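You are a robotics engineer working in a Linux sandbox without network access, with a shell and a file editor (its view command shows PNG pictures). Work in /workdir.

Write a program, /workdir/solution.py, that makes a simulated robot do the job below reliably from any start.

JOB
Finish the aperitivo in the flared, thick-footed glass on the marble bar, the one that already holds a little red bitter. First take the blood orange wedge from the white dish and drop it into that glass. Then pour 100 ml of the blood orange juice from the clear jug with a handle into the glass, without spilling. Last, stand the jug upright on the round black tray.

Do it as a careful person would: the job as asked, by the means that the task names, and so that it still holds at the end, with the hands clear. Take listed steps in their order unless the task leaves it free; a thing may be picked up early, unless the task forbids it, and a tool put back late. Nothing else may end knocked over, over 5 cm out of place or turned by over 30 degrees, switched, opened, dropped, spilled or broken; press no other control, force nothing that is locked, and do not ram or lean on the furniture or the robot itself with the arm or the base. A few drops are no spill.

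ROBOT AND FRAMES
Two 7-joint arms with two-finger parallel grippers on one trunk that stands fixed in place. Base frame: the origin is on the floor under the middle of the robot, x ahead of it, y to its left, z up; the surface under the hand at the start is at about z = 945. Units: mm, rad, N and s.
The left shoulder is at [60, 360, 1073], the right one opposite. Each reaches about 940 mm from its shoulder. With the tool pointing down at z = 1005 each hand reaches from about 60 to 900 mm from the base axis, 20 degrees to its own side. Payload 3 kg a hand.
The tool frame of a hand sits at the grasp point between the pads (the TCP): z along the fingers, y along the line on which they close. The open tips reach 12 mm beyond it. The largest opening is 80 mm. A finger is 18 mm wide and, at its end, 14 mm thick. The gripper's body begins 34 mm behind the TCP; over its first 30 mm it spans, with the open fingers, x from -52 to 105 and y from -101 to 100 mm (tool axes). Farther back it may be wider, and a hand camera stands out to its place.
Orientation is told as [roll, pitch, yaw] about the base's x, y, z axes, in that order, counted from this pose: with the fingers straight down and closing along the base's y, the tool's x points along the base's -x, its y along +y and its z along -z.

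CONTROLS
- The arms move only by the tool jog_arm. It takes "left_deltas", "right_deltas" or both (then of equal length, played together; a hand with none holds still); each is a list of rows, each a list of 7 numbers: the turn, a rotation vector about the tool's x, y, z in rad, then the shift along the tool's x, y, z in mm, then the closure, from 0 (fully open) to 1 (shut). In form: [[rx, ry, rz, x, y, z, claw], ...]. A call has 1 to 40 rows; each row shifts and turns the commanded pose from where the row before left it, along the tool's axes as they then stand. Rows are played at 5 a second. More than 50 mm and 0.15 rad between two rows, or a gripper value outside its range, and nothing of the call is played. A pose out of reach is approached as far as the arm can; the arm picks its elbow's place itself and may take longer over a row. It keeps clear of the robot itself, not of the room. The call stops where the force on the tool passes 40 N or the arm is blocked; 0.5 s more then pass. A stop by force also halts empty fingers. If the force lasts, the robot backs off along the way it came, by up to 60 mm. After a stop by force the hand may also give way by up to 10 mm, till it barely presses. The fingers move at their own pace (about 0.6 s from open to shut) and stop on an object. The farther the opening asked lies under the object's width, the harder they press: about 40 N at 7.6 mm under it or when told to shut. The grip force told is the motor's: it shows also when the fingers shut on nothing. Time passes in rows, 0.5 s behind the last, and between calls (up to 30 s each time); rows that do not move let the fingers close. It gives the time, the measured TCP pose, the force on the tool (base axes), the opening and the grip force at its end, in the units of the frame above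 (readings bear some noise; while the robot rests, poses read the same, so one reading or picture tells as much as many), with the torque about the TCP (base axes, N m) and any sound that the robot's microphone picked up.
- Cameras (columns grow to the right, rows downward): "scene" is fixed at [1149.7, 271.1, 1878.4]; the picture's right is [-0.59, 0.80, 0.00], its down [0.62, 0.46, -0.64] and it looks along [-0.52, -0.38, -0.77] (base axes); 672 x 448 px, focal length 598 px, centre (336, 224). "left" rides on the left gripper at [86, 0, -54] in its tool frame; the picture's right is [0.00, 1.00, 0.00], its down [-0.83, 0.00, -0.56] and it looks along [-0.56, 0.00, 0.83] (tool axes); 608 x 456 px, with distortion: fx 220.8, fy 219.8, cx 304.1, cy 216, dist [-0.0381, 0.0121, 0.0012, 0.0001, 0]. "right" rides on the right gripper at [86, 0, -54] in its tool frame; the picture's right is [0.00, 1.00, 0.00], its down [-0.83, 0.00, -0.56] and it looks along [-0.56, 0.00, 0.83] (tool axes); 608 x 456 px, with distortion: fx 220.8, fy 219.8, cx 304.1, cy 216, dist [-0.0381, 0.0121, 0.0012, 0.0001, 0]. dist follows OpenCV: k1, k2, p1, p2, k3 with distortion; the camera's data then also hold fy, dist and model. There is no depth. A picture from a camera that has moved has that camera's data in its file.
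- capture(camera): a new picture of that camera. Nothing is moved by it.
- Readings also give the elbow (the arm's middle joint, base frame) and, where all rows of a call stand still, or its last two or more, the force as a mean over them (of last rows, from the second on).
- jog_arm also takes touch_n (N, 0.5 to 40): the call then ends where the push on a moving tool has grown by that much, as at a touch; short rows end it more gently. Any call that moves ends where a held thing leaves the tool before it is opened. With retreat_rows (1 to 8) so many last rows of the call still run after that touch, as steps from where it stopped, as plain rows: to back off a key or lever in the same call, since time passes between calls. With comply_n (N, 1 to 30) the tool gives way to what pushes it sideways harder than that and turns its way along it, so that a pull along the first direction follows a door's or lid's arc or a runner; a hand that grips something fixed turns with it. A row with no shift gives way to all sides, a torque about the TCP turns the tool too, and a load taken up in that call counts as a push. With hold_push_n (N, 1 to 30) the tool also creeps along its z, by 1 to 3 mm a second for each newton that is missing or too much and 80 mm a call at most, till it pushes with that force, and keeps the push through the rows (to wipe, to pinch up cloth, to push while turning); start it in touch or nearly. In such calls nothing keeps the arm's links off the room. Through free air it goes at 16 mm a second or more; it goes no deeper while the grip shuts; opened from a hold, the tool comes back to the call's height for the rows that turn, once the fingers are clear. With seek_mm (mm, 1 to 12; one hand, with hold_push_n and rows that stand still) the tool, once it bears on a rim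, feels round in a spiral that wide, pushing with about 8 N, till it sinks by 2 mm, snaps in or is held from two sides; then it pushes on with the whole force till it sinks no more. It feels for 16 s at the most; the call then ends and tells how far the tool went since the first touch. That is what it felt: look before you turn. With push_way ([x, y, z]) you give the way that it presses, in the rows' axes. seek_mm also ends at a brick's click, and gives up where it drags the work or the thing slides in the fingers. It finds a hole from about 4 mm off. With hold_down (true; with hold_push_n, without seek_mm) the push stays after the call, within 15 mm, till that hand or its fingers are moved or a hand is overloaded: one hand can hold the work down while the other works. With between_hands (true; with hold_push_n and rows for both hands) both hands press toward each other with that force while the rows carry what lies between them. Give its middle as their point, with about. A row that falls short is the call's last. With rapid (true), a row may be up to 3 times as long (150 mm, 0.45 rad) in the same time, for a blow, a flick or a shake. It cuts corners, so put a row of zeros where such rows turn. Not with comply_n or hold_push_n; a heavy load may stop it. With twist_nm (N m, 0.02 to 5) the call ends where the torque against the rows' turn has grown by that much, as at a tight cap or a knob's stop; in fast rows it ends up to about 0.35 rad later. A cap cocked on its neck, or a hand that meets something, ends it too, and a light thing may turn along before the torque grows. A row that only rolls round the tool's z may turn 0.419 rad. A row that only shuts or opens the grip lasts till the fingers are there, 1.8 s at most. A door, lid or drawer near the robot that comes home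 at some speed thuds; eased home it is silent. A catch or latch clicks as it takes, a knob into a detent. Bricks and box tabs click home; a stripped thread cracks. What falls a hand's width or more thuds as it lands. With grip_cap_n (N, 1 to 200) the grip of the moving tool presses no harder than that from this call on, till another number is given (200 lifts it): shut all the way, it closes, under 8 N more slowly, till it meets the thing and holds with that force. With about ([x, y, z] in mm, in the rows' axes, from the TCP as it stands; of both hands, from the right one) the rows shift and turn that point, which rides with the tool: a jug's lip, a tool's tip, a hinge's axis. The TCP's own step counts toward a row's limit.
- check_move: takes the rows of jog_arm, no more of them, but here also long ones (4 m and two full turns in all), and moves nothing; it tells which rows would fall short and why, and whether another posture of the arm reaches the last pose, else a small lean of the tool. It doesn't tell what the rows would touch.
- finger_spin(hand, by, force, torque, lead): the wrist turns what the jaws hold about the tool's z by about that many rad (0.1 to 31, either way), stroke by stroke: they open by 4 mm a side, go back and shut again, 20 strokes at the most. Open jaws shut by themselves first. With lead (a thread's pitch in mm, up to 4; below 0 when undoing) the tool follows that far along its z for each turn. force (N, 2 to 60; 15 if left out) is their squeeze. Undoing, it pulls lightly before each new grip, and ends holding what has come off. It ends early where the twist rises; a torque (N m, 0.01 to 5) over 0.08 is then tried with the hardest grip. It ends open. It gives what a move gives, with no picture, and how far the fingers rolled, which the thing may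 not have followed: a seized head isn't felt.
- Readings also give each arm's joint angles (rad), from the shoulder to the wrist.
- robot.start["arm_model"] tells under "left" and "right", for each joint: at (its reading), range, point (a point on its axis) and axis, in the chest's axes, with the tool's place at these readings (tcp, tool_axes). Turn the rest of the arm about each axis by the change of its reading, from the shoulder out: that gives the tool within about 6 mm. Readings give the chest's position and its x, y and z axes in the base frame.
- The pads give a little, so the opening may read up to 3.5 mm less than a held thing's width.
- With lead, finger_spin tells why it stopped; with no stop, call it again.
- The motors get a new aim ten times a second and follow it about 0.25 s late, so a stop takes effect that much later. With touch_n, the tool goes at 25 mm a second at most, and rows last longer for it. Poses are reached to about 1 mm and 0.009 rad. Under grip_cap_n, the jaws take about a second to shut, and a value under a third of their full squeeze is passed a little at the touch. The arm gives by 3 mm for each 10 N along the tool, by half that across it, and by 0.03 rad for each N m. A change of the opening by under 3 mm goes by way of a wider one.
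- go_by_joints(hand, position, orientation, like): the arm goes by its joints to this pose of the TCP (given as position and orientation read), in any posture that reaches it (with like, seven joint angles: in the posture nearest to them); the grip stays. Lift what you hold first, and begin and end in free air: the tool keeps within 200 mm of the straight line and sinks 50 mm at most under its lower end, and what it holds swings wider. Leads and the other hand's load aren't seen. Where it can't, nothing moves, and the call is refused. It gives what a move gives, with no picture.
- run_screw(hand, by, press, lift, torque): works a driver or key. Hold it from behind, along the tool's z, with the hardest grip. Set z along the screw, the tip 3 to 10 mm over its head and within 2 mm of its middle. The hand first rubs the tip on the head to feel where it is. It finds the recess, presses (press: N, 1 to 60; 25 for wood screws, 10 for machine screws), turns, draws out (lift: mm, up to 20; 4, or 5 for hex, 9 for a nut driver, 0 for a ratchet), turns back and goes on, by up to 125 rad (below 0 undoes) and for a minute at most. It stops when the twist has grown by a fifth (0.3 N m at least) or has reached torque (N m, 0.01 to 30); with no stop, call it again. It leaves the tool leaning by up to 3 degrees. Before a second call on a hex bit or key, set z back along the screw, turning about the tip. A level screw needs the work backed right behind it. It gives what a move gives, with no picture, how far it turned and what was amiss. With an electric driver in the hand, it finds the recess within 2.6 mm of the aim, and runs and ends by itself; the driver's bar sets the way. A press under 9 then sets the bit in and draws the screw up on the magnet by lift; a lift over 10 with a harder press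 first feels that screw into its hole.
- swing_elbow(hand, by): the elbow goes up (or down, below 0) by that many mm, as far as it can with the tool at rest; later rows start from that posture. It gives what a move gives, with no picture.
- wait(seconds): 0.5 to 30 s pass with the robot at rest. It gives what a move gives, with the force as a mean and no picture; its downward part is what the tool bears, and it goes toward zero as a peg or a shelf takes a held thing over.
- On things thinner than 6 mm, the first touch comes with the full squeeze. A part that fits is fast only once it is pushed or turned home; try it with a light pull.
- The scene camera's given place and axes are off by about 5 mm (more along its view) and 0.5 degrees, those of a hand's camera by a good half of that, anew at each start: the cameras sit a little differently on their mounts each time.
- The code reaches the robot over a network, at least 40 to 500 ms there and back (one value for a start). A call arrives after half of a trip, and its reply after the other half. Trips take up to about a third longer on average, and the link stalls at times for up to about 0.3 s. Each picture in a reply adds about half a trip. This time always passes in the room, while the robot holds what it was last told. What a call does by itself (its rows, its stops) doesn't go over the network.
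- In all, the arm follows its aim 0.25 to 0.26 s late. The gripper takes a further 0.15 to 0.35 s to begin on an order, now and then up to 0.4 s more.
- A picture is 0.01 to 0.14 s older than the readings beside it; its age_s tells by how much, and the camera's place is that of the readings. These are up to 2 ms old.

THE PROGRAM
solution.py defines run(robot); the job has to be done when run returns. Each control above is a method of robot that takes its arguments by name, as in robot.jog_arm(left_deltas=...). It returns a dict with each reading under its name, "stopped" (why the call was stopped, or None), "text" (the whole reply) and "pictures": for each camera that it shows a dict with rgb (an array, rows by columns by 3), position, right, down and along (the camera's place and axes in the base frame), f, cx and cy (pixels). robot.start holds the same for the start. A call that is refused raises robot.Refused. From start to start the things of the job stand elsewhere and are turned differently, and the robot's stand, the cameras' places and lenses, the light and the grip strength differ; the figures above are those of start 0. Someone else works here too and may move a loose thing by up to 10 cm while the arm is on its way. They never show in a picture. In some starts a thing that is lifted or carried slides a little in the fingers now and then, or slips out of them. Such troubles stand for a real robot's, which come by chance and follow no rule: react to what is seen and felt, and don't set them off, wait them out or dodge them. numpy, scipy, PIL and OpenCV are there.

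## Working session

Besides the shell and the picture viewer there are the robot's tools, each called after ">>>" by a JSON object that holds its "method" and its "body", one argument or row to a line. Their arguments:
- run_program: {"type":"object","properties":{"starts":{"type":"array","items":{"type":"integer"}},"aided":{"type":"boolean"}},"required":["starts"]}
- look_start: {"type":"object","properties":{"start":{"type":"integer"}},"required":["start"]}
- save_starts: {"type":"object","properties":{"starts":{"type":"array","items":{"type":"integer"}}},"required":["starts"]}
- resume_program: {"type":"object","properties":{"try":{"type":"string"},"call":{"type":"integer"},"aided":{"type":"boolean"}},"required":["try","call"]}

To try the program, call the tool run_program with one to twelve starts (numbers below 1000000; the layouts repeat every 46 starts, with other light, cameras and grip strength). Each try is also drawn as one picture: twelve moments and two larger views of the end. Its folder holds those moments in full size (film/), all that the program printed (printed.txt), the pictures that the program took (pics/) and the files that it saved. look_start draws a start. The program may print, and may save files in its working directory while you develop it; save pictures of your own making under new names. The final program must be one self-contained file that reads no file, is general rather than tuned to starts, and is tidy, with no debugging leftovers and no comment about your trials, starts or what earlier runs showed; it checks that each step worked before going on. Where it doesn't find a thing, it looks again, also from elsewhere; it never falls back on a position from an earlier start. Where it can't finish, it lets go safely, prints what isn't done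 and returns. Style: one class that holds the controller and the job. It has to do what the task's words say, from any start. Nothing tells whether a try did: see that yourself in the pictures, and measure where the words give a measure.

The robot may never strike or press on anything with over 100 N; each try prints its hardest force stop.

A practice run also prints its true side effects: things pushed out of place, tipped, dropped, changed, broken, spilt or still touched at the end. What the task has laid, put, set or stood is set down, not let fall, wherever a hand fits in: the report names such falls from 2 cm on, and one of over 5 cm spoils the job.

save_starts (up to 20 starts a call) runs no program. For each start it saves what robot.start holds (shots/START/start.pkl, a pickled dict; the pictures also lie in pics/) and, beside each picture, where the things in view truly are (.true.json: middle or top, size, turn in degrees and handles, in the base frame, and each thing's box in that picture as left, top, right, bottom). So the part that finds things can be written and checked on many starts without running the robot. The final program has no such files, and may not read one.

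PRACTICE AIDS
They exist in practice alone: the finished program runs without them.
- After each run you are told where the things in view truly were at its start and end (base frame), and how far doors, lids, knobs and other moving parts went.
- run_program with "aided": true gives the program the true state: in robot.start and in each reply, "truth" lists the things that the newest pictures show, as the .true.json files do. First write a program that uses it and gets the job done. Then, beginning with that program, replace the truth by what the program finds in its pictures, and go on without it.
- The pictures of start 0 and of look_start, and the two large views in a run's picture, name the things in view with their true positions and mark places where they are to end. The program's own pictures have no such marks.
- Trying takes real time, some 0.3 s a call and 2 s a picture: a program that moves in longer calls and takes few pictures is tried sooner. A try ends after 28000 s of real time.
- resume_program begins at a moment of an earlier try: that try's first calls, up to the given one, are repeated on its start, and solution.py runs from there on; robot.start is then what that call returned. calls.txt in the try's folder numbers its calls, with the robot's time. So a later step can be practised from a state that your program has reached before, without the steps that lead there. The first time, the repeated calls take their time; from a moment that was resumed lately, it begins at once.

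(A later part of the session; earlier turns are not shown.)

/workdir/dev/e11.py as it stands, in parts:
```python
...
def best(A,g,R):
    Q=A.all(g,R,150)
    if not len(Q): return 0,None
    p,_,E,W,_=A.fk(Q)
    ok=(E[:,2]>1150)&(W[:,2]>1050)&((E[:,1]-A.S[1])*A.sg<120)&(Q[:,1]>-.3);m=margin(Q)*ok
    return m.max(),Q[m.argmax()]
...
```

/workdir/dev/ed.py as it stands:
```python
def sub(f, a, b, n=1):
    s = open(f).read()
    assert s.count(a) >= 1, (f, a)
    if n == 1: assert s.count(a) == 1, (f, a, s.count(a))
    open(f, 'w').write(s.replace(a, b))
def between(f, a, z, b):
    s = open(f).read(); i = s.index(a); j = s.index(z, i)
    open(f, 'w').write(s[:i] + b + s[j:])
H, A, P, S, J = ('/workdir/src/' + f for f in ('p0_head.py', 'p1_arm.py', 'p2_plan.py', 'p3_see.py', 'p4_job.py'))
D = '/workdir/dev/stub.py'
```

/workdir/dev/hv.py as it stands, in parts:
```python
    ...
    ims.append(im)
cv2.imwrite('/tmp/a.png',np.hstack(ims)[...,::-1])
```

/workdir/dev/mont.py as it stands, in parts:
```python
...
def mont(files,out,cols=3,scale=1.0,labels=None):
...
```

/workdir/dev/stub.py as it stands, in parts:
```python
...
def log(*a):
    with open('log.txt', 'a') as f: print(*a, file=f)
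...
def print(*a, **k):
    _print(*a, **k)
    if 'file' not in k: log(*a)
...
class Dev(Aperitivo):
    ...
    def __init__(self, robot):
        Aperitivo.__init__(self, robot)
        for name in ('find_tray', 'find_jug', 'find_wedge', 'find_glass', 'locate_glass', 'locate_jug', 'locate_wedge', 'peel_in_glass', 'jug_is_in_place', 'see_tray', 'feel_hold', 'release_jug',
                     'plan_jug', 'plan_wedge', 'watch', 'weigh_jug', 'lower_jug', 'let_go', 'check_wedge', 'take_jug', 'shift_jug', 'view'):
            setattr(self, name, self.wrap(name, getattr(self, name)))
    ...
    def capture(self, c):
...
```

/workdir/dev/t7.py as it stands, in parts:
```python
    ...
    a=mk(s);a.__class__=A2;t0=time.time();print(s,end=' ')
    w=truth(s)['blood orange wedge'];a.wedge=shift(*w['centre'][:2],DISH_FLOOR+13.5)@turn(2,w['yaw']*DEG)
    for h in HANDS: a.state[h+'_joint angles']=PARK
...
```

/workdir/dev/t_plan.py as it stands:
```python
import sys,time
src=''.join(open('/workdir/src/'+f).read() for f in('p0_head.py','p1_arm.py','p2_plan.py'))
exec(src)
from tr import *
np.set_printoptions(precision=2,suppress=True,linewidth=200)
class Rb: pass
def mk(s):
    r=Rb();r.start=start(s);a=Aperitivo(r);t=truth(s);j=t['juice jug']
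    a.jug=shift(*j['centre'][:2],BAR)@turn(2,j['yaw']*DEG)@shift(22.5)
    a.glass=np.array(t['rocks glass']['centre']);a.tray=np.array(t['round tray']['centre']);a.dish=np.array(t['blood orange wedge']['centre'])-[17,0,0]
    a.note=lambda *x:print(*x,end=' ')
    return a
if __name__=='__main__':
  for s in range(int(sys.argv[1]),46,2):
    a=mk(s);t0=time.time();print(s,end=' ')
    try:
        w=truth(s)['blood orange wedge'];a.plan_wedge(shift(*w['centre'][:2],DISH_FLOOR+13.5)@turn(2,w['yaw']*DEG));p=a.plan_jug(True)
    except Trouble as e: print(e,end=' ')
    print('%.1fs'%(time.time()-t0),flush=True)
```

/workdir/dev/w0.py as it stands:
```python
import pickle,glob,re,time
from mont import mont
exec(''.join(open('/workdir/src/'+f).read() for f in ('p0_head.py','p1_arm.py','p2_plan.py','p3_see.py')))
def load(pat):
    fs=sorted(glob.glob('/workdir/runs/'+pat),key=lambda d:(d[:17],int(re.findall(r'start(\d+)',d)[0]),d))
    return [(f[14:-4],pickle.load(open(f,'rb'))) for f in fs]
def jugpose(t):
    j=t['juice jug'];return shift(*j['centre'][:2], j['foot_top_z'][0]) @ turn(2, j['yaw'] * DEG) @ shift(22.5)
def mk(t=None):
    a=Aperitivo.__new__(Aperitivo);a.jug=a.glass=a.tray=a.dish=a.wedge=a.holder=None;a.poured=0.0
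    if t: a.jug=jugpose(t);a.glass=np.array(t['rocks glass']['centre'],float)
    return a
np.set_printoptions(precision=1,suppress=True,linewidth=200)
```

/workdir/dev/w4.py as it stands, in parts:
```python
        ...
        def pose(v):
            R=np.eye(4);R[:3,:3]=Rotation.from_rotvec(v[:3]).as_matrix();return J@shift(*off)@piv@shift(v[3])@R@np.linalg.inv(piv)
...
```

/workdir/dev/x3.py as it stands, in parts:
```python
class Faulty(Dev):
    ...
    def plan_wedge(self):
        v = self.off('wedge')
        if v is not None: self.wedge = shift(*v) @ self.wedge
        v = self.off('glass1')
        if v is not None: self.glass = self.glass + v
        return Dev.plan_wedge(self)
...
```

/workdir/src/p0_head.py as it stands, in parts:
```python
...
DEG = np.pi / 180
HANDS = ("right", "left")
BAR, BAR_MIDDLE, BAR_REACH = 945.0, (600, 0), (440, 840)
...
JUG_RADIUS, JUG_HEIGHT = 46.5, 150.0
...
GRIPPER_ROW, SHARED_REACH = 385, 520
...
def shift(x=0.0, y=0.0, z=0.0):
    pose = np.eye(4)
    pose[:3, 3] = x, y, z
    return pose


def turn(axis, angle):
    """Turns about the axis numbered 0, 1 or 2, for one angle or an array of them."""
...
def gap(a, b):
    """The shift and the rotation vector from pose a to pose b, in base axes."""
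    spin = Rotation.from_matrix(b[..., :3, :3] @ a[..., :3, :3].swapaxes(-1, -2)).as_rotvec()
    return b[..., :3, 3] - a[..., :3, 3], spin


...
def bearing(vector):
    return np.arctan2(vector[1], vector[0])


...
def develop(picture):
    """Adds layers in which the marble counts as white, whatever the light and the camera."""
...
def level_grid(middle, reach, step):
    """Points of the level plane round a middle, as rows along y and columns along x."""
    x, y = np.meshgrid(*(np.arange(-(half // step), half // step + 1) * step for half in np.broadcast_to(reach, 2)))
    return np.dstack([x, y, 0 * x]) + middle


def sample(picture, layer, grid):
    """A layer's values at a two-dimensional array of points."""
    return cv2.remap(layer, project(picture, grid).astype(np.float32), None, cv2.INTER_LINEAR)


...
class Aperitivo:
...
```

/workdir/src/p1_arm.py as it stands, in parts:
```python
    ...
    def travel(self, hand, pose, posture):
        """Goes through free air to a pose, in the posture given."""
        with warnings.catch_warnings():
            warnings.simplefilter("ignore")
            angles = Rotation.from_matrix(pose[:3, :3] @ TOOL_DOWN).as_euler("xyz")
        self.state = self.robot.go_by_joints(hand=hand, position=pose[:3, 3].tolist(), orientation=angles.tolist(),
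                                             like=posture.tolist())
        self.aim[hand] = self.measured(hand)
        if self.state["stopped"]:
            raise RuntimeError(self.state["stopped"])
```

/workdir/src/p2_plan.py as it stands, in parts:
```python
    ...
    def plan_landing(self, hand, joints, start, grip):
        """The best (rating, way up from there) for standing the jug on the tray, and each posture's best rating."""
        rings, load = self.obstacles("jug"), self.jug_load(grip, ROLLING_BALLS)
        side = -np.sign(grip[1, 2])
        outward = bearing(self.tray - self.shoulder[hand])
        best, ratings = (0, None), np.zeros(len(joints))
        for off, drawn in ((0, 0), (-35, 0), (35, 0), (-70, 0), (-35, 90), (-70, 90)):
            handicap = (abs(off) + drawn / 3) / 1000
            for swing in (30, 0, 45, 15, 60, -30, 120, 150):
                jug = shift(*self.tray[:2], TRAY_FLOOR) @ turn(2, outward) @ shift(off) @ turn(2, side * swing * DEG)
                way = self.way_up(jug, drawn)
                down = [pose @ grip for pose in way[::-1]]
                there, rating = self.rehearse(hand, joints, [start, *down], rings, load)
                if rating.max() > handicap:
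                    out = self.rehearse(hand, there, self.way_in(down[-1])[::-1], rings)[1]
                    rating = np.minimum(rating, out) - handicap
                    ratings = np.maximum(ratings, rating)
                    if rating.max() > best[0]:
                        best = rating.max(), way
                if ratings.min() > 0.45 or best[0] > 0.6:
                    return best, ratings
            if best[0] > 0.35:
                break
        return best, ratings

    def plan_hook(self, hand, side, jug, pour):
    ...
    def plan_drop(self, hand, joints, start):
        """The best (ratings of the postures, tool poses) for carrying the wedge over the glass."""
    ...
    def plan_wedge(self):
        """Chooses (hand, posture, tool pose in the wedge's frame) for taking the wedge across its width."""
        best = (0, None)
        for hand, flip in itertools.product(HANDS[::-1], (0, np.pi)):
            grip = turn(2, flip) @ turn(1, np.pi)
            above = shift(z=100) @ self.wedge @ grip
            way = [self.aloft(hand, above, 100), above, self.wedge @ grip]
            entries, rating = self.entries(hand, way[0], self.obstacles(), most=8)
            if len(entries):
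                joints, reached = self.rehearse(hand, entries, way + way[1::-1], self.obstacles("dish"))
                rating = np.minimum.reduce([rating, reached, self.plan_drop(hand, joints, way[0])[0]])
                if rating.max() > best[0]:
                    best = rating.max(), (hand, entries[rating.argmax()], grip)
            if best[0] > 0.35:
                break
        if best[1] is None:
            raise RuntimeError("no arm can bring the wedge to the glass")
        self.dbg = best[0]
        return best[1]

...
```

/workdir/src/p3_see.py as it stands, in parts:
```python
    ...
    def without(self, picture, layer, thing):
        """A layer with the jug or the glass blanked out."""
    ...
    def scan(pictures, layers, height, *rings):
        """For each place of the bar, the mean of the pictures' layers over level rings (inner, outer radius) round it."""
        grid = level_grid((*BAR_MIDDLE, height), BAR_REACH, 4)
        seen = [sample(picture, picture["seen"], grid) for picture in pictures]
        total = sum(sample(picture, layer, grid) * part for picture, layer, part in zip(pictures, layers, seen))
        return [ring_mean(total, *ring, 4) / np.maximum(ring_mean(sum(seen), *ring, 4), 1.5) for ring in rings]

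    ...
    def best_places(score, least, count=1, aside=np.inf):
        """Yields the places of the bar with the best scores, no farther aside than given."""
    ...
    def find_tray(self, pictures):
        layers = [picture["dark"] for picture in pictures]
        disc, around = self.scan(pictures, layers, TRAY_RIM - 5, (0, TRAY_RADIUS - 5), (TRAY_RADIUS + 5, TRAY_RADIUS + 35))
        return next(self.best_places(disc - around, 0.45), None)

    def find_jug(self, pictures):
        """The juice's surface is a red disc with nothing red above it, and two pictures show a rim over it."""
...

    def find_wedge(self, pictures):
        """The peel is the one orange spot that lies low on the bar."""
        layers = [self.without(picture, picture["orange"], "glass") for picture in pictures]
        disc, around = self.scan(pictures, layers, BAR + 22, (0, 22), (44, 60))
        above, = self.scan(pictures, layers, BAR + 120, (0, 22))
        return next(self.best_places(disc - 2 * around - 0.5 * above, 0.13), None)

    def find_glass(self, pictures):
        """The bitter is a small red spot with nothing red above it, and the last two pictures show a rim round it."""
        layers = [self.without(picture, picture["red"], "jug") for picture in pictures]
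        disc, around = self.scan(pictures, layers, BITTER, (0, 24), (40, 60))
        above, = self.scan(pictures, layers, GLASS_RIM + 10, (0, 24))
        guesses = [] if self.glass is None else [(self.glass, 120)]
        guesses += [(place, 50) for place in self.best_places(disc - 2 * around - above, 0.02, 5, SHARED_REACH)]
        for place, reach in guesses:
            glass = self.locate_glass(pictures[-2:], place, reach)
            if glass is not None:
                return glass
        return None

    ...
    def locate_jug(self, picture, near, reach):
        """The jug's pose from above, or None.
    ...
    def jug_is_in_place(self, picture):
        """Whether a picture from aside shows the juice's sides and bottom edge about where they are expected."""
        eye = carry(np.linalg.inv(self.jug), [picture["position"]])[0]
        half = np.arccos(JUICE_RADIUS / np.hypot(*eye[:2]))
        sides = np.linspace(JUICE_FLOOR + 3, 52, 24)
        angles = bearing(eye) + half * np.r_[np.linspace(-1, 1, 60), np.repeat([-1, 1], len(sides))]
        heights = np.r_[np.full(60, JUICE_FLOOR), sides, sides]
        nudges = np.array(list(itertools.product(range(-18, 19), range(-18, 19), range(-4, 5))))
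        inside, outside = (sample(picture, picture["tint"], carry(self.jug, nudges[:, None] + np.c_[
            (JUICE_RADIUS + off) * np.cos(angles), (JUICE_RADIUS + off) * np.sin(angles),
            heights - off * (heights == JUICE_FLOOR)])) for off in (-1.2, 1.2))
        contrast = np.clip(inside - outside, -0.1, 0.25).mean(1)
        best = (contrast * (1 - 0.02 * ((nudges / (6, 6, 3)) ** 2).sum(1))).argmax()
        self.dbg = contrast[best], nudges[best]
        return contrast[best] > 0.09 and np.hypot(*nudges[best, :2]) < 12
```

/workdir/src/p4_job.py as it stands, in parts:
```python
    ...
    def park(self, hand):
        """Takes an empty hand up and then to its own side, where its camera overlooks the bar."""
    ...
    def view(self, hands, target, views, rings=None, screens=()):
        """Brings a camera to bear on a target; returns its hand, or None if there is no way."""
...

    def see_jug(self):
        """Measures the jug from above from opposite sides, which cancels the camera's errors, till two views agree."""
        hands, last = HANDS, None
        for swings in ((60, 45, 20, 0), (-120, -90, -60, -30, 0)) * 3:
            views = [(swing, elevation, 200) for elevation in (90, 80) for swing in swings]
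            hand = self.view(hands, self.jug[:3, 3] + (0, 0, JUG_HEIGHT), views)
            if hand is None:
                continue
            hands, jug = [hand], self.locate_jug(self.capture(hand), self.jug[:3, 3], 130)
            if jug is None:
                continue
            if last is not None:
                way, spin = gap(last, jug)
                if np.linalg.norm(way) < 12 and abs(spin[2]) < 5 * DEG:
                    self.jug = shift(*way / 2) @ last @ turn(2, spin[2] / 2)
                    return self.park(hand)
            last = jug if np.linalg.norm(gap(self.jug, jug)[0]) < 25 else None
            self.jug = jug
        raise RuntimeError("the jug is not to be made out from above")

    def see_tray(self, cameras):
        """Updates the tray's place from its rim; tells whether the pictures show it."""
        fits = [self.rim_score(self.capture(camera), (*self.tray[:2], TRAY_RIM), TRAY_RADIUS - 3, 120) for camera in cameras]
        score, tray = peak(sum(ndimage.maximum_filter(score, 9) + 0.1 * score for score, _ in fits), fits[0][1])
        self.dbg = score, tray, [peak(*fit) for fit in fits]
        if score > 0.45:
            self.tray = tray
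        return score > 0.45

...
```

View /workdir/runs/028_start33/film.png

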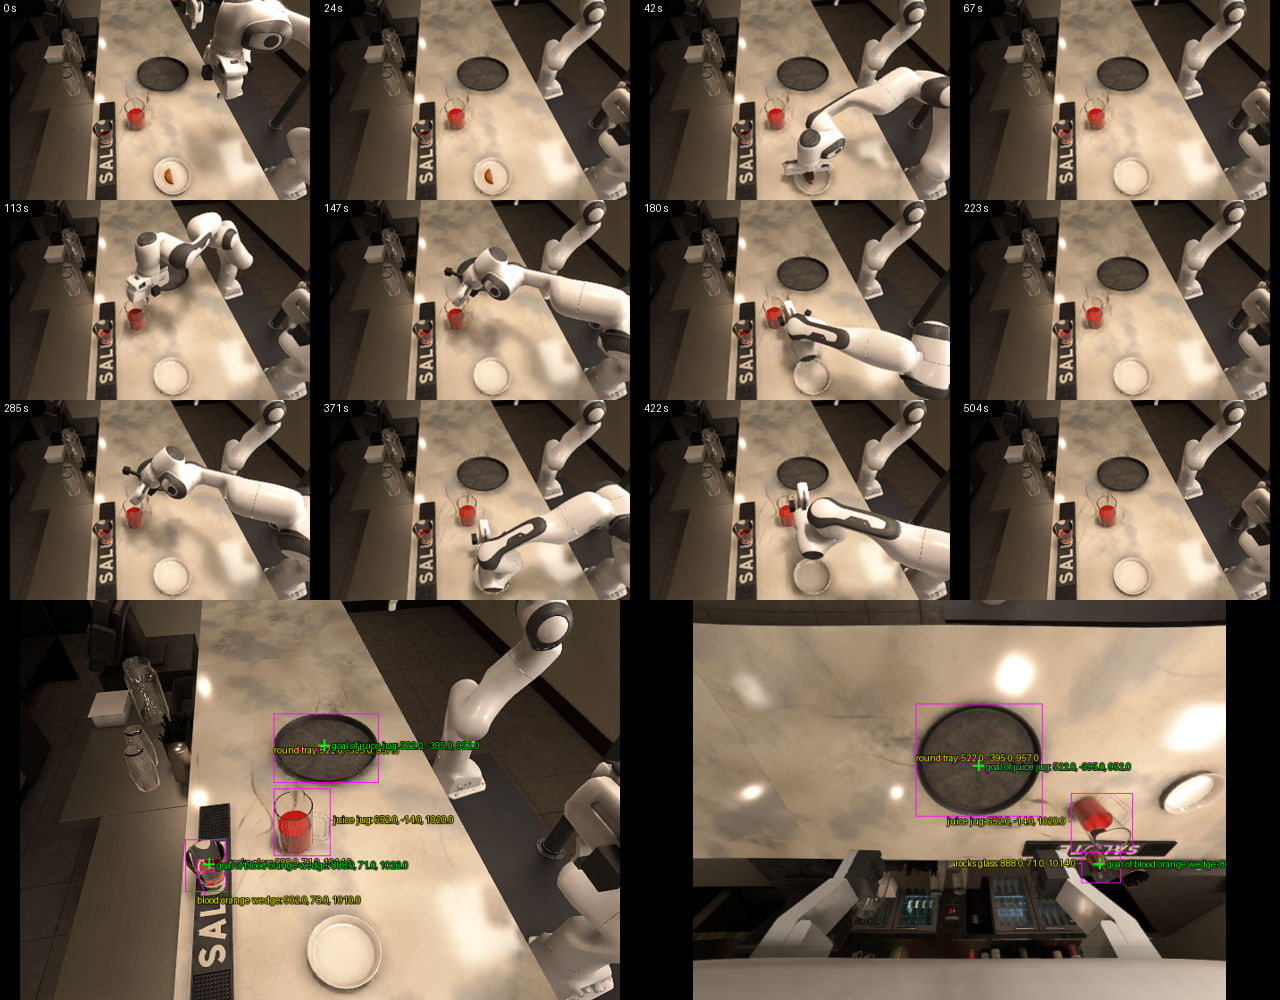

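```bash
cd /workdir/dev; cat > j2.py <<'EOF'
from w0 import *
E=[]
for run in sorted(glob.glob('/workdir/runs/02[168]_*')):
    f=run+('/printed.txt' if '021' in run else '/log.txt')
    txt=open(f).read();fs={int(re.findall(r'/c(\d+)_',n)[0]):n for n in glob.glob(run+'/c*.pkl')}
    ms=[(int(k),np.array(v.split(),float)) for k,v in re.findall(r'#(\d+) locate_jug <\[(.*?)\]',txt)]
    for (k1,m1),(k2,m2) in zip(ms,ms[1:]):
        if k2!=k1+1: continue
        d1,d2=(pickle.load(open(fs[k],'rb')) for k in (k1,k2))
        if 'juice jug' not in d2['truth']: continue
        t=jugpose(d2['truth'])[:2,3]@[1,1j];a,b=m1[:2]@[1,1j],m2[:2]@[1,1j]
        u,v=(np.exp(1j*bearing(d['pic']['right'])) for d in (d1,d2))
        e=np.conj(u-v)*(a-b)/(abs(u-v)**2+0.045);p=(a+b-e*(u+v))/2
        E.append((abs((a+b)/2-t),abs(p-t)))
        print(run[14:],k1,'dpsi %.0f'%np.degrees(np.angle(v/u)),'up %.2f %.2f'%(d1['pic']['along'][2],d2['pic']['along'][2]),'e %.1f'%abs(e),'mid err %.1f solved %.1f'%E[-1])
print(np.percentile(E,[50,90,100],axis=0))
EOF
python j2.py; python - <<'EOF'
from w0 import *
ims=[];names=[]
for s,k in((1,7),(25,7),(6,7)):
    txt=open('/workdir/runs/028_start%d/log.txt'%s).read();k=[int(m) for m in re.findall(r'#(\d+) find_wedge',txt)][1];print(re.findall(r'#%d find_wedge.*'%k,txt))
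    L=dict(load('028_start%d/c*.pkl'%s));ds=[[v for n,v in L.items() if '/c%02d_'%j in n][0] for j in range(k-4,k+1)]
    w=ds[-1]['truth']['blood orange wedge'];print(w)
    for d in ds:
        g=level_grid(w['centre'],70,0.5);im=sample(d['pic'],d['pic']['rgb'],g);p=develop(d['pic'])
        ims.append(np.vstack([im,(255*np.dstack([sample(p,p['red'],g),sample(p,p['orange'],g),0*g[...,0]])).astype(np.uint8)[::2].repeat(1,0)]));names.append(str(s))
mont(ims,'/tmp/a.png',5,1,names)
EOF
```

```text
021_start12 11 dpsi -150 up -1.00 -1.00 e 0.9 mid err 1.0 solved 1.2
021_start13 11 dpsi -180 up -1.00 -1.00 e 0.6 mid err 0.6 solved 0.6
021_start13 14 dpsi -180 up -1.00 -1.00 e 0.7 mid err 0.5 solved 0.5
021_start13 26 dpsi -180 up -1.00 -1.00 e 0.7 mid err 0.7 solved 0.7
021_start13 38 dpsi 180 up -1.00 -1.00 e 0.7 mid err 0.5 solved 0.5
021_start13 50 dpsi 180 up -1.00 -1.00 e 0.3 mid err 0.6 solved 0.6
021_start13 53 dpsi 180 up -1.00 -1.00 e 0.9 mid err 0.4 solved 0.4
021_start16 11 dpsi -150 up -1.00 -1.00 e 2.0 mid err 1.9 solved 1.5
021_start16 14 dpsi -150 up -1.00 -1.00 e 1.8 mid err 1.8 solved 1.3
021_start18 11 dpsi 180 up -1.00 -1.00 e 2.2 mid err 0.8 solved 0.8
021_start18 14 dpsi 180 up -1.00 -1.00 e 2.2 mid err 0.3 solved 0.3
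021_start2 11 dpsi -150 up -1.00 -1.00 e 4.0 mid err 0.2 solved 0.8
021_start2 14 dpsi -150 up -1.00 -1.00 e 3.8 mid err 0.6 solved 1.0
021_start24 11 dpsi -150 up -1.00 -1.00 e 2.4 mid err 1.0 solved 1.6
021_start24 14 dpsi -150 up -1.00 -1.00 e 2.4 mid err 0.7 solved 0.8
021_start36 11 dpsi -150 up -1.00 -1.00 e 0.8 mid err 0.6 solved 0.6
021_start36 14 dpsi -150 up -1.00 -1.00 e 0.7 mid err 1.1 solved 0.9
021_start36 17 dpsi -150 up -1.00 -1.00 e 0.6 mid err 1.3 solved 1.2
021_start36 29 dpsi -150 up -1.00 -1.00 e 0.7 mid err 1.1 solved 1.0
021_start36 32 dpsi -150 up -1.00 -1.00 e 0.6 mid err 0.8 solved 0.7
021_start36 42 dpsi -151 up -1.00 -1.00 e 0.7 mid err 0.9 solved 0.7
021_start36 59 dpsi -150 up -1.00 -1.00 e 0.6 mid err 0.4 solved 0.3
021_start36 66 dpsi -150 up -1.00 -1.00 e 0.9 mid err 0.4 solved 0.2
021_start36 69 dpsi -150 up -1.00 -1.00 e 0.7 mid err 0.9 solved 0.8
021_start36 72 dpsi -150 up -1.00 -1.00 e 0.7 mid err 0.9 solved 0.8
021_start4 11 dpsi -60 up -1.00 -1.00 e 1.7 mid err 1.6 solved 0.5
021_start4 14 dpsi -60 up -1.00 -1.00 e 2.1 mid err 1.5 solved 1.3
021_start44 11 dpsi -45 up -1.00 -1.00 e 2.6 mid err 3.1 solved 0.8
021_start44 23 dpsi -45 up -1.00 -1.00 e 3.3 mid err 3.3 solved 1.1
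021_start44 35 dpsi -45 up -1.00 -1.00 e 2.7 mid err 3.4 solved 1.2
021_start44 44 dpsi -45 up -1.00 -1.00 e 2.2 mid err 3.1 solved 1.2
021_start44 56 dpsi -45 up -1.00 -1.00 e 2.7 mid err 3.5 solved 1.3
021_start6 11 dpsi -150 up -1.00 -1.00 e 2.2 mid err 1.0 solved 0.6
021_start7 11 dpsi -59 up -1.00 -1.00 e 2.5 mid err 1.8 solved 0.4
021_start7 14 dpsi -60 up -1.00 -1.00 e 2.6 mid err 3.0 solved 0.9
021_start9 11 dpsi 180 up -1.00 -1.00 e 1.9 mid err 1.3 solved 1.3
021_start9 14 dpsi -180 up -1.00 -1.00 e 1.7 mid err 0.8 solved 0.8
021_start9 31 dpsi 180 up -1.00 -1.00 e 1.7 mid err 0.6 solved 0.6
021_start9 42 dpsi -180 up -1.00 -1.00 e 1.6 mid err 1.1 solved 1.1
021_start9 53 dpsi -180 up -1.00 -1.00 e 1.7 mid err 1.1 solved 1.1
021_start9 64 dpsi 180 up -1.00 -1.00 e 1.8 mid err 1.6 solved 1.6
026_start36 11 dpsi -150 up -1.00 -1.00 e 0.6 mid err 0.3 solved 0.3
026_start36 14 dpsi -150 up -1.00 -1.00 e 0.6 mid err 1.3 solved 1.2
026_start44 11 dpsi -45 up -1.00 -1.00 e 3.1 mid err 3.3 solved 0.7
026_start47 11 dpsi -150 up -1.00 -1.00 e 4.0 mid err 0.8 solved 0.9
026_start47 19 dpsi -150 up -1.00 -1.00 e 4.0 mid err 1.2 solved 0.5
026_start49 11 dpsi -50 up -1.00 -1.00 e 1.8 mid err 2.6 solved 1.0
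026_start49 14 dpsi -150 up -1.00 -1.00 e 1.5 mid err 1.8 solved 1.5
026_start59 11 dpsi 180 up -1.00 -1.00 e 2.0 mid err 1.3 solved 1.3
026_start59 14 dpsi 180 up -1.00 -1.00 e 2.0 mid err 1.6 solved 1.6
026_start90 11 dpsi -45 up -1.00 -1.00 e 1.2 mid err 2.0 solved 0.9
028_start0 12 dpsi -150 up -1.00 -1.00 e 4.7 mid err 1.8 solved 0.7
028_start0 21 dpsi -150 up -1.00 -1.00 e 4.7 mid err 1.1 solved 0.5
028_start2 17 dpsi -150 up -1.00 -1.00 e 3.8 mid err 0.3 solved 0.9
028_start2 25 dpsi -151 up -1.00 -1.00 e 3.8 mid err 0.3 solved 0.9
028_start2 28 dpsi -150 up -1.00 -1.00 e 3.8 mid err 0.5 solved 1.0
028_start20 12 dpsi -150 up -1.00 -1.00 e 2.2 mid err 1.5 solved 1.0
028_start20 15 dpsi -150 up -1.00 -1.00 e 2.7 mid err 1.6 solved 1.0
028_start20 23 dpsi -150 up -1.00 -1.00 e 2.7 mid err 1.3 solved 0.8
028_start20 35 dpsi -150 up -1.00 -1.00 e 2.8 mid err 1.3 solved 0.6
028_start31 12 dpsi 179 up -1.00 -1.00 e 3.3 mid err 0.3 solved 0.3
028_start31 20 dpsi 179 up -1.00 -1.00 e 3.3 mid err 0.2 solved 0.2
028_start33 12 dpsi -60 up -1.00 -1.00 e 5.8 mid err 5.7 solved 0.8
028_start33 20 dpsi -60 up -1.00 -1.00 e 6.2 mid err 5.8 solved 0.7
028_start33 28 dpsi -60 up -1.00 -1.00 e 5.3 mid err 5.1 solved 1.0
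028_start33 35 dpsi -60 up -1.00 -1.00 e 5.8 mid err 5.1 solved 0.6
028_start33 38 dpsi -60 up -1.00 -1.00 e 6.3 mid err 5.5 solved 0.5
028_start33 46 dpsi -60 up -1.00 -1.00 e 6.3 mid err 5.5 solved 0.4
028_start33 54 dpsi -60 up -1.00 -1.00 e 5.8 mid err 5.5 solved 1.5
028_start5 17 dpsi 180 up -1.00 -1.00 e 3.0 mid err 0.7 solved 0.7
028_start5 25 dpsi 180 up -1.00 -1.00 e 3.2 mid err 0.6 solved 0.6
028_start7 17 dpsi -59 up -1.00 -1.00 e 2.9 mid err 1.9 solved 0.8
028_start7 20 dpsi -60 up -1.00 -1.00 e 2.6 mid err 2.6 solved 0.4
028_start7 28 dpsi -59 up -1.00 -1.00 e 3.1 mid err 2.6 solved 0.5
028_start7 37 dpsi -60 up -1.00 -1.00 e 1.5 mid err 2.3 solved 1.0
[[1.2 0.8]
 [3.4 1.3]
 [5.8 1.6]]
['#12 find_wedge None | 0.09 ']
{'name': 'blood orange wedge', 'centre': [806.0, -138.0, 954.0], 'size': [70.0, 33.0, 31.0], 'yaw': -149.0, 'tilt': 125, 'foot_top_z': [925.0, 983.0]}
['#12 find_wedge None | 0.10 ']
{'name': 'blood orange wedge', 'centre': [744.0, -104.0, 954.0], 'size': [70.0, 33.0, 31.0], 'yaw': -174.0, 'tilt': 125, 'foot_top_z': [925.0, 983.0]}
['#12 find_wedge [ 820. -200.  945.] | 0.70 ']
{'name': 'blood orange wedge', 'centre': [822.0, -201.0, 963.0], 'size': [70.0, 33.0, 31.0], 'yaw': 163.0, 'tilt': 105, 'foot_top_z': [937.0, 989.0]}
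```

View /tmp/a.png

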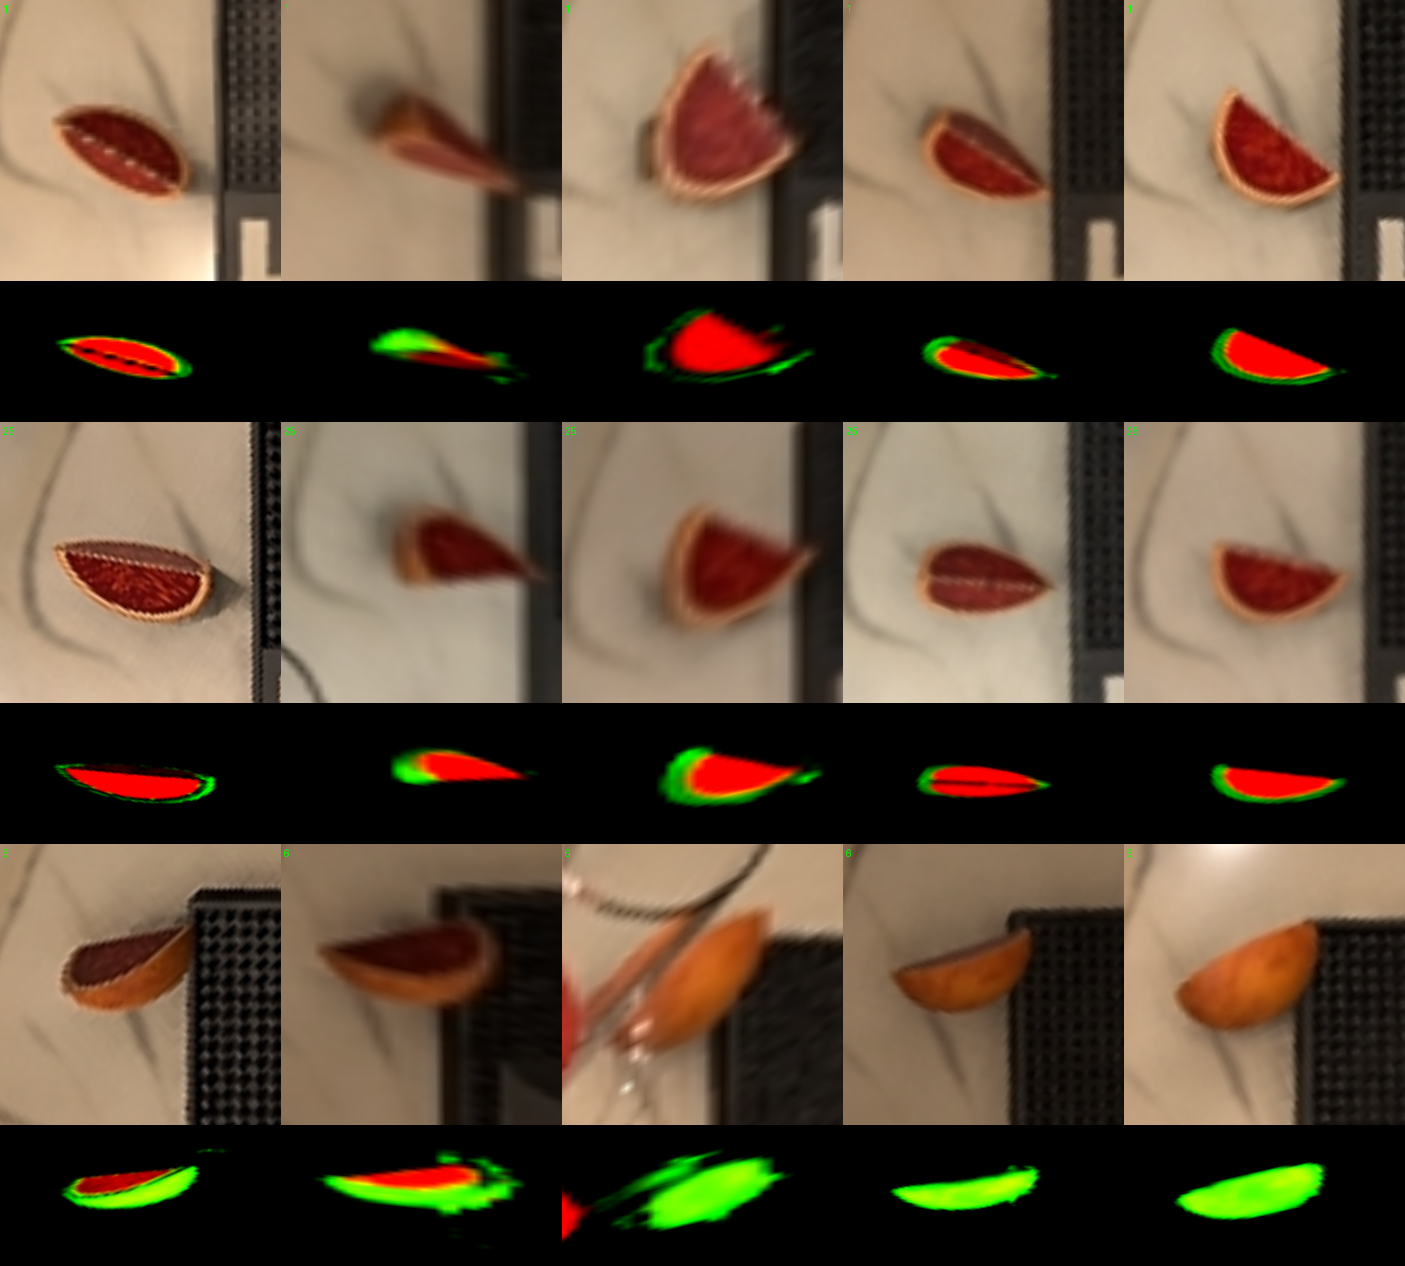

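```bash
cd /workdir/dev; for s in 20 2; do grep -A7 "take_jug" ../runs/028_start$s/log.txt | cut -c1-100 | head -9; done; python - <<'EOF'
from ed import *
between(J, '    def see_jug', '    def see_tray', '''    def see_jug(self):
        """Measures the jug from above till two views agree.

        The camera is turned between them, so its own error, which turns with it, can be told from the jug's place."""
        hands, last = HANDS, None
        for swings in ((60, 45, 20, 0), (-120, -90, -60, -30, 0)) * 3:
            views = [(swing, elevation, 200) for elevation in (90, 80) for swing in swings]
            hand = self.view(hands, self.jug[:3, 3] + (0, 0, JUG_HEIGHT), views)
            if hand is None:
                continue
            hands, picture = [hand], self.capture(hand)
            jug, facing = self.locate_jug(picture, self.jug[:3, 3], 130), complex(*picture["right"][:2])
            if jug is None:
                continue
            if last is not None:
                way, spin = gap(last[0], jug)
                turned = facing - last[1]
                error = complex(*way[:2]) * turned.conjugate() / (abs(turned) ** 2 + 0.045)
                if np.linalg.norm(way) < 3 + 10 * abs(turned) and abs(spin[2]) < 5 * DEG:
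                    off = error * (facing + last[1]) / 2
                    self.jug = shift(*way / 2 - (off.real, off.imag, 0)) @ last[0] @ turn(2, spin[2] / 2)
                    self.dbg = abs(error), self.jug
                    return self.park(hand)
            last = (jug, facing) if np.linalg.norm(gap(self.jug, jug)[0]) < 25 else None
            self.jug = jug
        raise RuntimeError("the jug is not to be made out from above")

''')
sub(S, 'range(-18, 19), range(-18, 19), range(-4, 5)', 'range(-20, 21), range(-20, 21), range(-6, 7, 2)')
sub(S, 'np.hypot(*nudges[best, :2]) < 12', 'np.hypot(*nudges[best, :2]) < 14')
between(S, '    def find_wedge', '    def find_glass', '''    def find_wedge(self, pictures):
        """In the dish the peel is the one orange spot on the bar. Once it has fallen, the wedge may show just its flesh."""
        flesh, aside = (0, np.inf) if self.dish is None else (1, max(SHARED_REACH, self.dish[1] + 150))
        layers = [self.without(p, np.maximum(p["orange"], self.without(p, flesh * p["red"], "jug")), "glass") for p in pictures]
        disc, around = self.scan(pictures, layers, BAR + 22, (0, 22), (44, 60))
        above, = self.scan(pictures, layers, BAR + 120, (0, 22))
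        return next(self.best_places(disc - 2 * around - 0.5 * above, 0.13, 1, aside), None)

''')
sub(A, '''        self.state = self.robot.go_by_joints(hand=hand, position=pose[:3, 3].tolist(), orientation=angles.tolist(),
                                             like=posture.tolist())
''', '''        order = dict(hand=hand, position=pose[:3, 3].tolist(), orientation=angles.tolist(), like=posture.tolist())
        try:
            self.state = self.robot.go_by_joints(**order)
        except self.robot.Refused:
            self.state = self.robot.go_by_joints(**order)
''')
sub(A, '"""Goes through free air to a pose, in the posture given."""', '"""Goes through free air to a pose, in the posture given. The search for a way gets a second try."""')
sub(P, '''        for hand, flip in itertools.product(HANDS[::-1], (0, np.pi)):
            grip = turn(2, flip) @ turn(1, np.pi)
''', '''        for lean, hand, flip in itertools.product((0, 25 * DEG, -25 * DEG), HANDS[::-1], (0, np.pi)):
            grip = turn(2, flip) @ turn(1, np.pi + lean)
''')
sub(P, '''                rating = np.minimum.reduce([rating, reached, self.plan_drop(hand, joints, way[0])[0]])
''', '''                rating = np.minimum.reduce([rating, reached, self.plan_drop(hand, joints, way[0])[0]])
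                rating = np.minimum(rating, 0.15) if lean else rating
''')
sub(P, '''            if best[0] > 0.35:
                break
        if best[1] is None:
            raise RuntimeError("no arm can bring the wedge''', '''            if best[0] > (0.14 if lean else 0.35):
                break
        if best[1] is None:
            raise RuntimeError("no arm can bring the wedge''')
sub(P, 'for taking the wedge across its width."""', 'for taking the wedge across its width, leaning if need be."""')
sub(D, "'jug_is_in_place', ", "'jug_is_in_place', 'see_jug', ")
EOF
cat > s3.py <<'EOF'
from s1 import *
def sv():
    for run in sorted(glob.glob('/workdir/runs/02[68]_*')):
        txt=open(run+'/log.txt').read();fs={int(re.findall(r'/c(\d+)_',n)[0]):n for n in glob.glob(run+'/c*.pkl')}
        for k in [int(m) for m in re.findall(r'#(\d+) find_tray',txt)][:3]:
            ds=[pickle.load(open(fs[j],'rb')) for j in range(k-4,k+1)]
            if 'dist' in ds[0]['pic']: continue
            yield run[14:],k,[develop(d['pic']) for d in ds],ds[-1]
for run,k,P,d in sv():
    a=mk();a.poured=d['me']['poured'];a.tray=a.find_tray(P);j=a.find_jug(P);a.jug=shift(*j);a.glass=a.find_glass(P)
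    w=d['truth']['blood orange wedge']['centre'];a.dish=np.array(w) if d['me']['dish'] is None else d['me']['dish']
    bp=a.best_places
    def spy(score,least,count=1,aside=np.inf):
        out=[(p[:2],round(float(Aperitivo.dbg),2)) for p in bp(score,-1,2,aside)];print(run,k,w,out);return iter([])
    a.best_places=spy;a.find_wedge(P)
EOF
OMP_NUM_THREADS=1 python s3.py; cat > t11.py <<'EOF'
from t_plan import *
PARK=[-0.3, -0.6, 0, 1.75, 0, 2.0, -0.3]
for s,(x,y,yaw) in ((6,(822,-201,163)),(6,(822,-201,90)),(1,(806,-138,-149)),(1,(806,-138,90)),(25,(744,-104,-174)),(25,(744,-104,90)),(0,(800,120,0)),(0,(800,120,90)),(0,(800,120,45)),(2,(860,200,0)),(2,(860,200,90)),(2,(860,200,45))):
    a=mk(s);t0=time.time()
    for h in HANDS: a.state[h+'_joint angles']=PARK
    a.wedge=shift(x,y,BAR+13.5)@turn(2,yaw*DEG)
    try: h,q,g=a.plan_wedge();print(s,x,y,yaw,h,'%.2f'%a.dbg,'lean',np.degrees(np.arccos(-g[2,2])).round(),end=' ')
    except RuntimeError as e: print(s,x,y,yaw,e,end=' ')
    print('%.1fs'%(time.time()-t0))
EOF
OMP_NUM_THREADS=1 python t11.py
```

```text
206 #25 take_jug None | None 12.1
214 #25 watch None | None 11.9
     truth off [ 0 -1 -1] tilt -0.0 yaw 4
214 #26 locate_glass [ 839.5   67.9 1072. ] | (1.27, [ 839.5   67.9 1072. ]) 11.9
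The jug has slid in the fingers.
214 #26 feel_hold None | None 11.9
217 #26 feel_hold None | None 11.9
299 #26 weigh_jug 8.43 | None 11.8
--
249 #30 take_jug None | None 12.2
257 #30 watch None | None 12.2
     truth off [3 2 1] tilt -1.9 yaw -1
257 #31 locate_glass [ 939.   66. 1072.] | (0.56, [ 939.   66. 1072.]) 12.2
257 #31 feel_hold None | None 12.2
259 #31 feel_hold None | None 12.2
314 #31 weigh_jug 8.43 | None 12.2
     truth off [3 2 0] tilt -1.8 yaw -1
026_start36 5 [677.0, 400.0, 966.0] [(array([672., 400.]), 0.54), (array([ 228., -348.]), 0.02)]
026_start36 41 [932.0, 56.0, 1010.0] [(array([ 228., -348.]), 0.01), (array([1016.,  180.]), 0.01)]
026_start44 5 [626.0, 40.0, 966.0] [(array([624.,  40.]), 0.62), (array([1040., -512.]), 0.0)]
026_start44 28 [882.0, 13.0, 1017.0] [(array([1040.,  348.]), 0.01), (array([896., -52.]), 0.0)]
026_start47 5 [627.0, 265.0, 966.0] [(array([628., 264.]), 0.47), (array([ 992., -376.]), 0.01)]
026_start47 18 [881.0, 6.0, 1010.0] [(array([ 992., -380.]), 0.01), (array([492., -16.]), 0.0)]
026_start47 35 [881.0, 6.0, 1010.0] [(array([ 992., -364.]), 0.01), (array([ 944., -504.]), 0.0)]
026_start49 5 [627.0, 84.0, 966.0] [(array([624.,  80.]), 0.55), (array([844., -16.]), 0.0)]
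026_start49 31 [881.0, -36.0, 1018.0] [(array([1036., -140.]), 0.16), (array([944., -88.]), 0.1)]
026_start59 5 [627.0, 79.0, 966.0] [(array([624.,  76.]), 0.55), (array([1040., -448.]), 0.01)]
026_start59 31 [881.0, 57.0, 1009.0] [(array([940., 168.]), 0.01), (array([1040.,  364.]), 0.01)]
026_start90 5 [626.0, 40.0, 966.0] [(array([620.,  36.]), 0.54), (array([464., 284.]), 0.01)]
026_start90 31 [880.0, 6.0, 1011.0] [(array([464., 284.]), 0.01), (array([832.,  36.]), 0.01)]
028_start0 5 [688.0, 210.0, 966.0] [(array([684., 208.]), 0.56), (array([ 964., -504.]), 0.01)]
028_start0 20 [881.0, 7.0, 1009.0] [(array([ 964., -504.]), 0.0), (array([1040.,  340.]), 0.0)]
028_start0 39 [881.0, 7.0, 1009.0] [(array([824.,  20.]), 0.02), (array([936., -60.]), 0.01)]
028_start1 5 [627.0, 265.0, 966.0] [(array([624., 264.]), 0.53), (array([ 956., -508.]), 0.0)]
028_start1 12 [806.0, -138.0, 954.0] [(array([ 796., -140.]), 0.28), (array([864.,  32.]), 0.12)]
028_start1 23 [806.0, -138.0, 954.0] [(array([ 800., -128.]), 0.59), (array([ 956., -504.]), 0.0)]
028_start2 5 [677.0, 346.0, 966.0] [(array([676., 340.]), 0.58), (array([ 240., -336.]), 0.02)]
028_start2 11 [677.0, 346.0, 966.0] [(array([676., 340.]), 0.58), (array([ 240., -336.]), 0.02)]
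028_start2 24 [931.0, 56.0, 1010.0] [(array([ 244., -332.]), 0.02), (array([240., -56.]), 0.01)]
028_start20 5 [493.0, 260.0, 966.0] [(array([492., 256.]), 0.67), (array([348., 496.]), 0.01)]
028_start20 22 [830.0, 56.0, 1012.0] [(array([400., 452.]), 0.01), (array([348., 496.]), 0.01)]
028_start20 34 [830.0, 56.0, 1012.0] [(array([1020.,  288.]), 0.01), (array([1004.,  368.]), 0.01)]
028_start25 5 [577.0, 78.0, 966.0] [(array([576.,  80.]), 0.63), (array([460., 288.]), 0.0)]
028_start25 12 [744.0, -104.0, 954.0] [(array([744., -92.]), 0.54), (array([416., 284.]), 0.0)]
028_start25 23 [744.0, -104.0, 954.0] [(array([744., -92.]), 0.54), (array([912.,  64.]), 0.0)]
028_start31 5 [627.0, 286.0, 966.0] [(array([620., 280.]), 0.56), (array([584.,  80.]), 0.0)]
028_start31 19 [880.0, 6.0, 1011.0] [(array([576.,  84.]), 0.0), (array([440.,  96.]), 0.0)]
028_start31 42 [880.0, 6.0, 1011.0] [(array([944., 108.]), 0.01), (array([848., 148.]), 0.01)]
028_start33 5 [626.0, 295.0, 966.0] [(array([624., 296.]), 0.51), (array([1032., -464.]), 0.0)]
028_start33 19 [902.0, 78.0, 1010.0] [(array([528., 464.]), 0.0), (array([1040., -444.]), 0.0)]
028_start33 27 [902.0, 78.0, 1010.0] [(array([1040., -440.]), 0.01), (array([528., 464.]), 0.0)]
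028_start5 5 [627.0, 327.0, 966.0] [(array([624., 328.]), 0.58), (array([ 192., -352.]), 0.02)]
028_start5 11 [627.0, 327.0, 966.0] [(array([624., 328.]), 0.58), (array([ 188., -424.]), 0.02)]
028_start5 24 [889.0, 4.0, 1011.0] [(array([192., -92.]), 0.02), (array([ 188., -392.]), 0.02)]
028_start6 5 [668.0, 210.0, 966.0] [(array([664., 208.]), 0.69), (array([1032., -516.]), 0.04)]
028_start6 12 [822.0, -201.0, 963.0] [(array([ 820., -204.]), 0.79), (array([1032., -508.]), 0.04)]
028_start6 17 [822.0, -201.0, 963.0] [(array([ 820., -204.]), 0.78), (array([1036., -512.]), 0.03)]
028_start7 5 [577.0, 220.0, 966.0] [(array([572., 216.]), 0.54), (array([1040.,  376.]), 0.04)]
028_start7 11 [577.0, 220.0, 966.0] [(array([572., 216.]), 0.54), (array([1040.,  376.]), 0.01)]
028_start7 27 [830.0, -44.0, 1011.0] [(array([1040.,  176.]), 0.01), (array([1040.,  376.]), 0.01)]
6 822 -201 163 no arm can bring the wedge to the glass 5.3s
6 822 -201 90 right 0.14 lean 25.0 2.6s
1 806 -138 -149 right 0.15 lean 25.0 1.5s
1 806 -138 90 right 0.14 lean 25.0 2.7s
25 744 -104 -174 right 0.45 lean 0.0 0.5s
25 744 -104 90 right 0.45 lean 0.0 0.6s
0 800 120 0 left 0.15 lean 25.0 1.2s
0 800 120 90 left 0.14 lean 25.0 1.7s
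0 800 120 45 no arm can bring the wedge to the glass 3.6s
2 860 200 0 left 0.04 lean 25.0 9.8s
2 860 200 90 no arm can bring the wedge to the glass 5.7s
2 860 200 45 no arm can bring the wedge to the glass 6.5s
```

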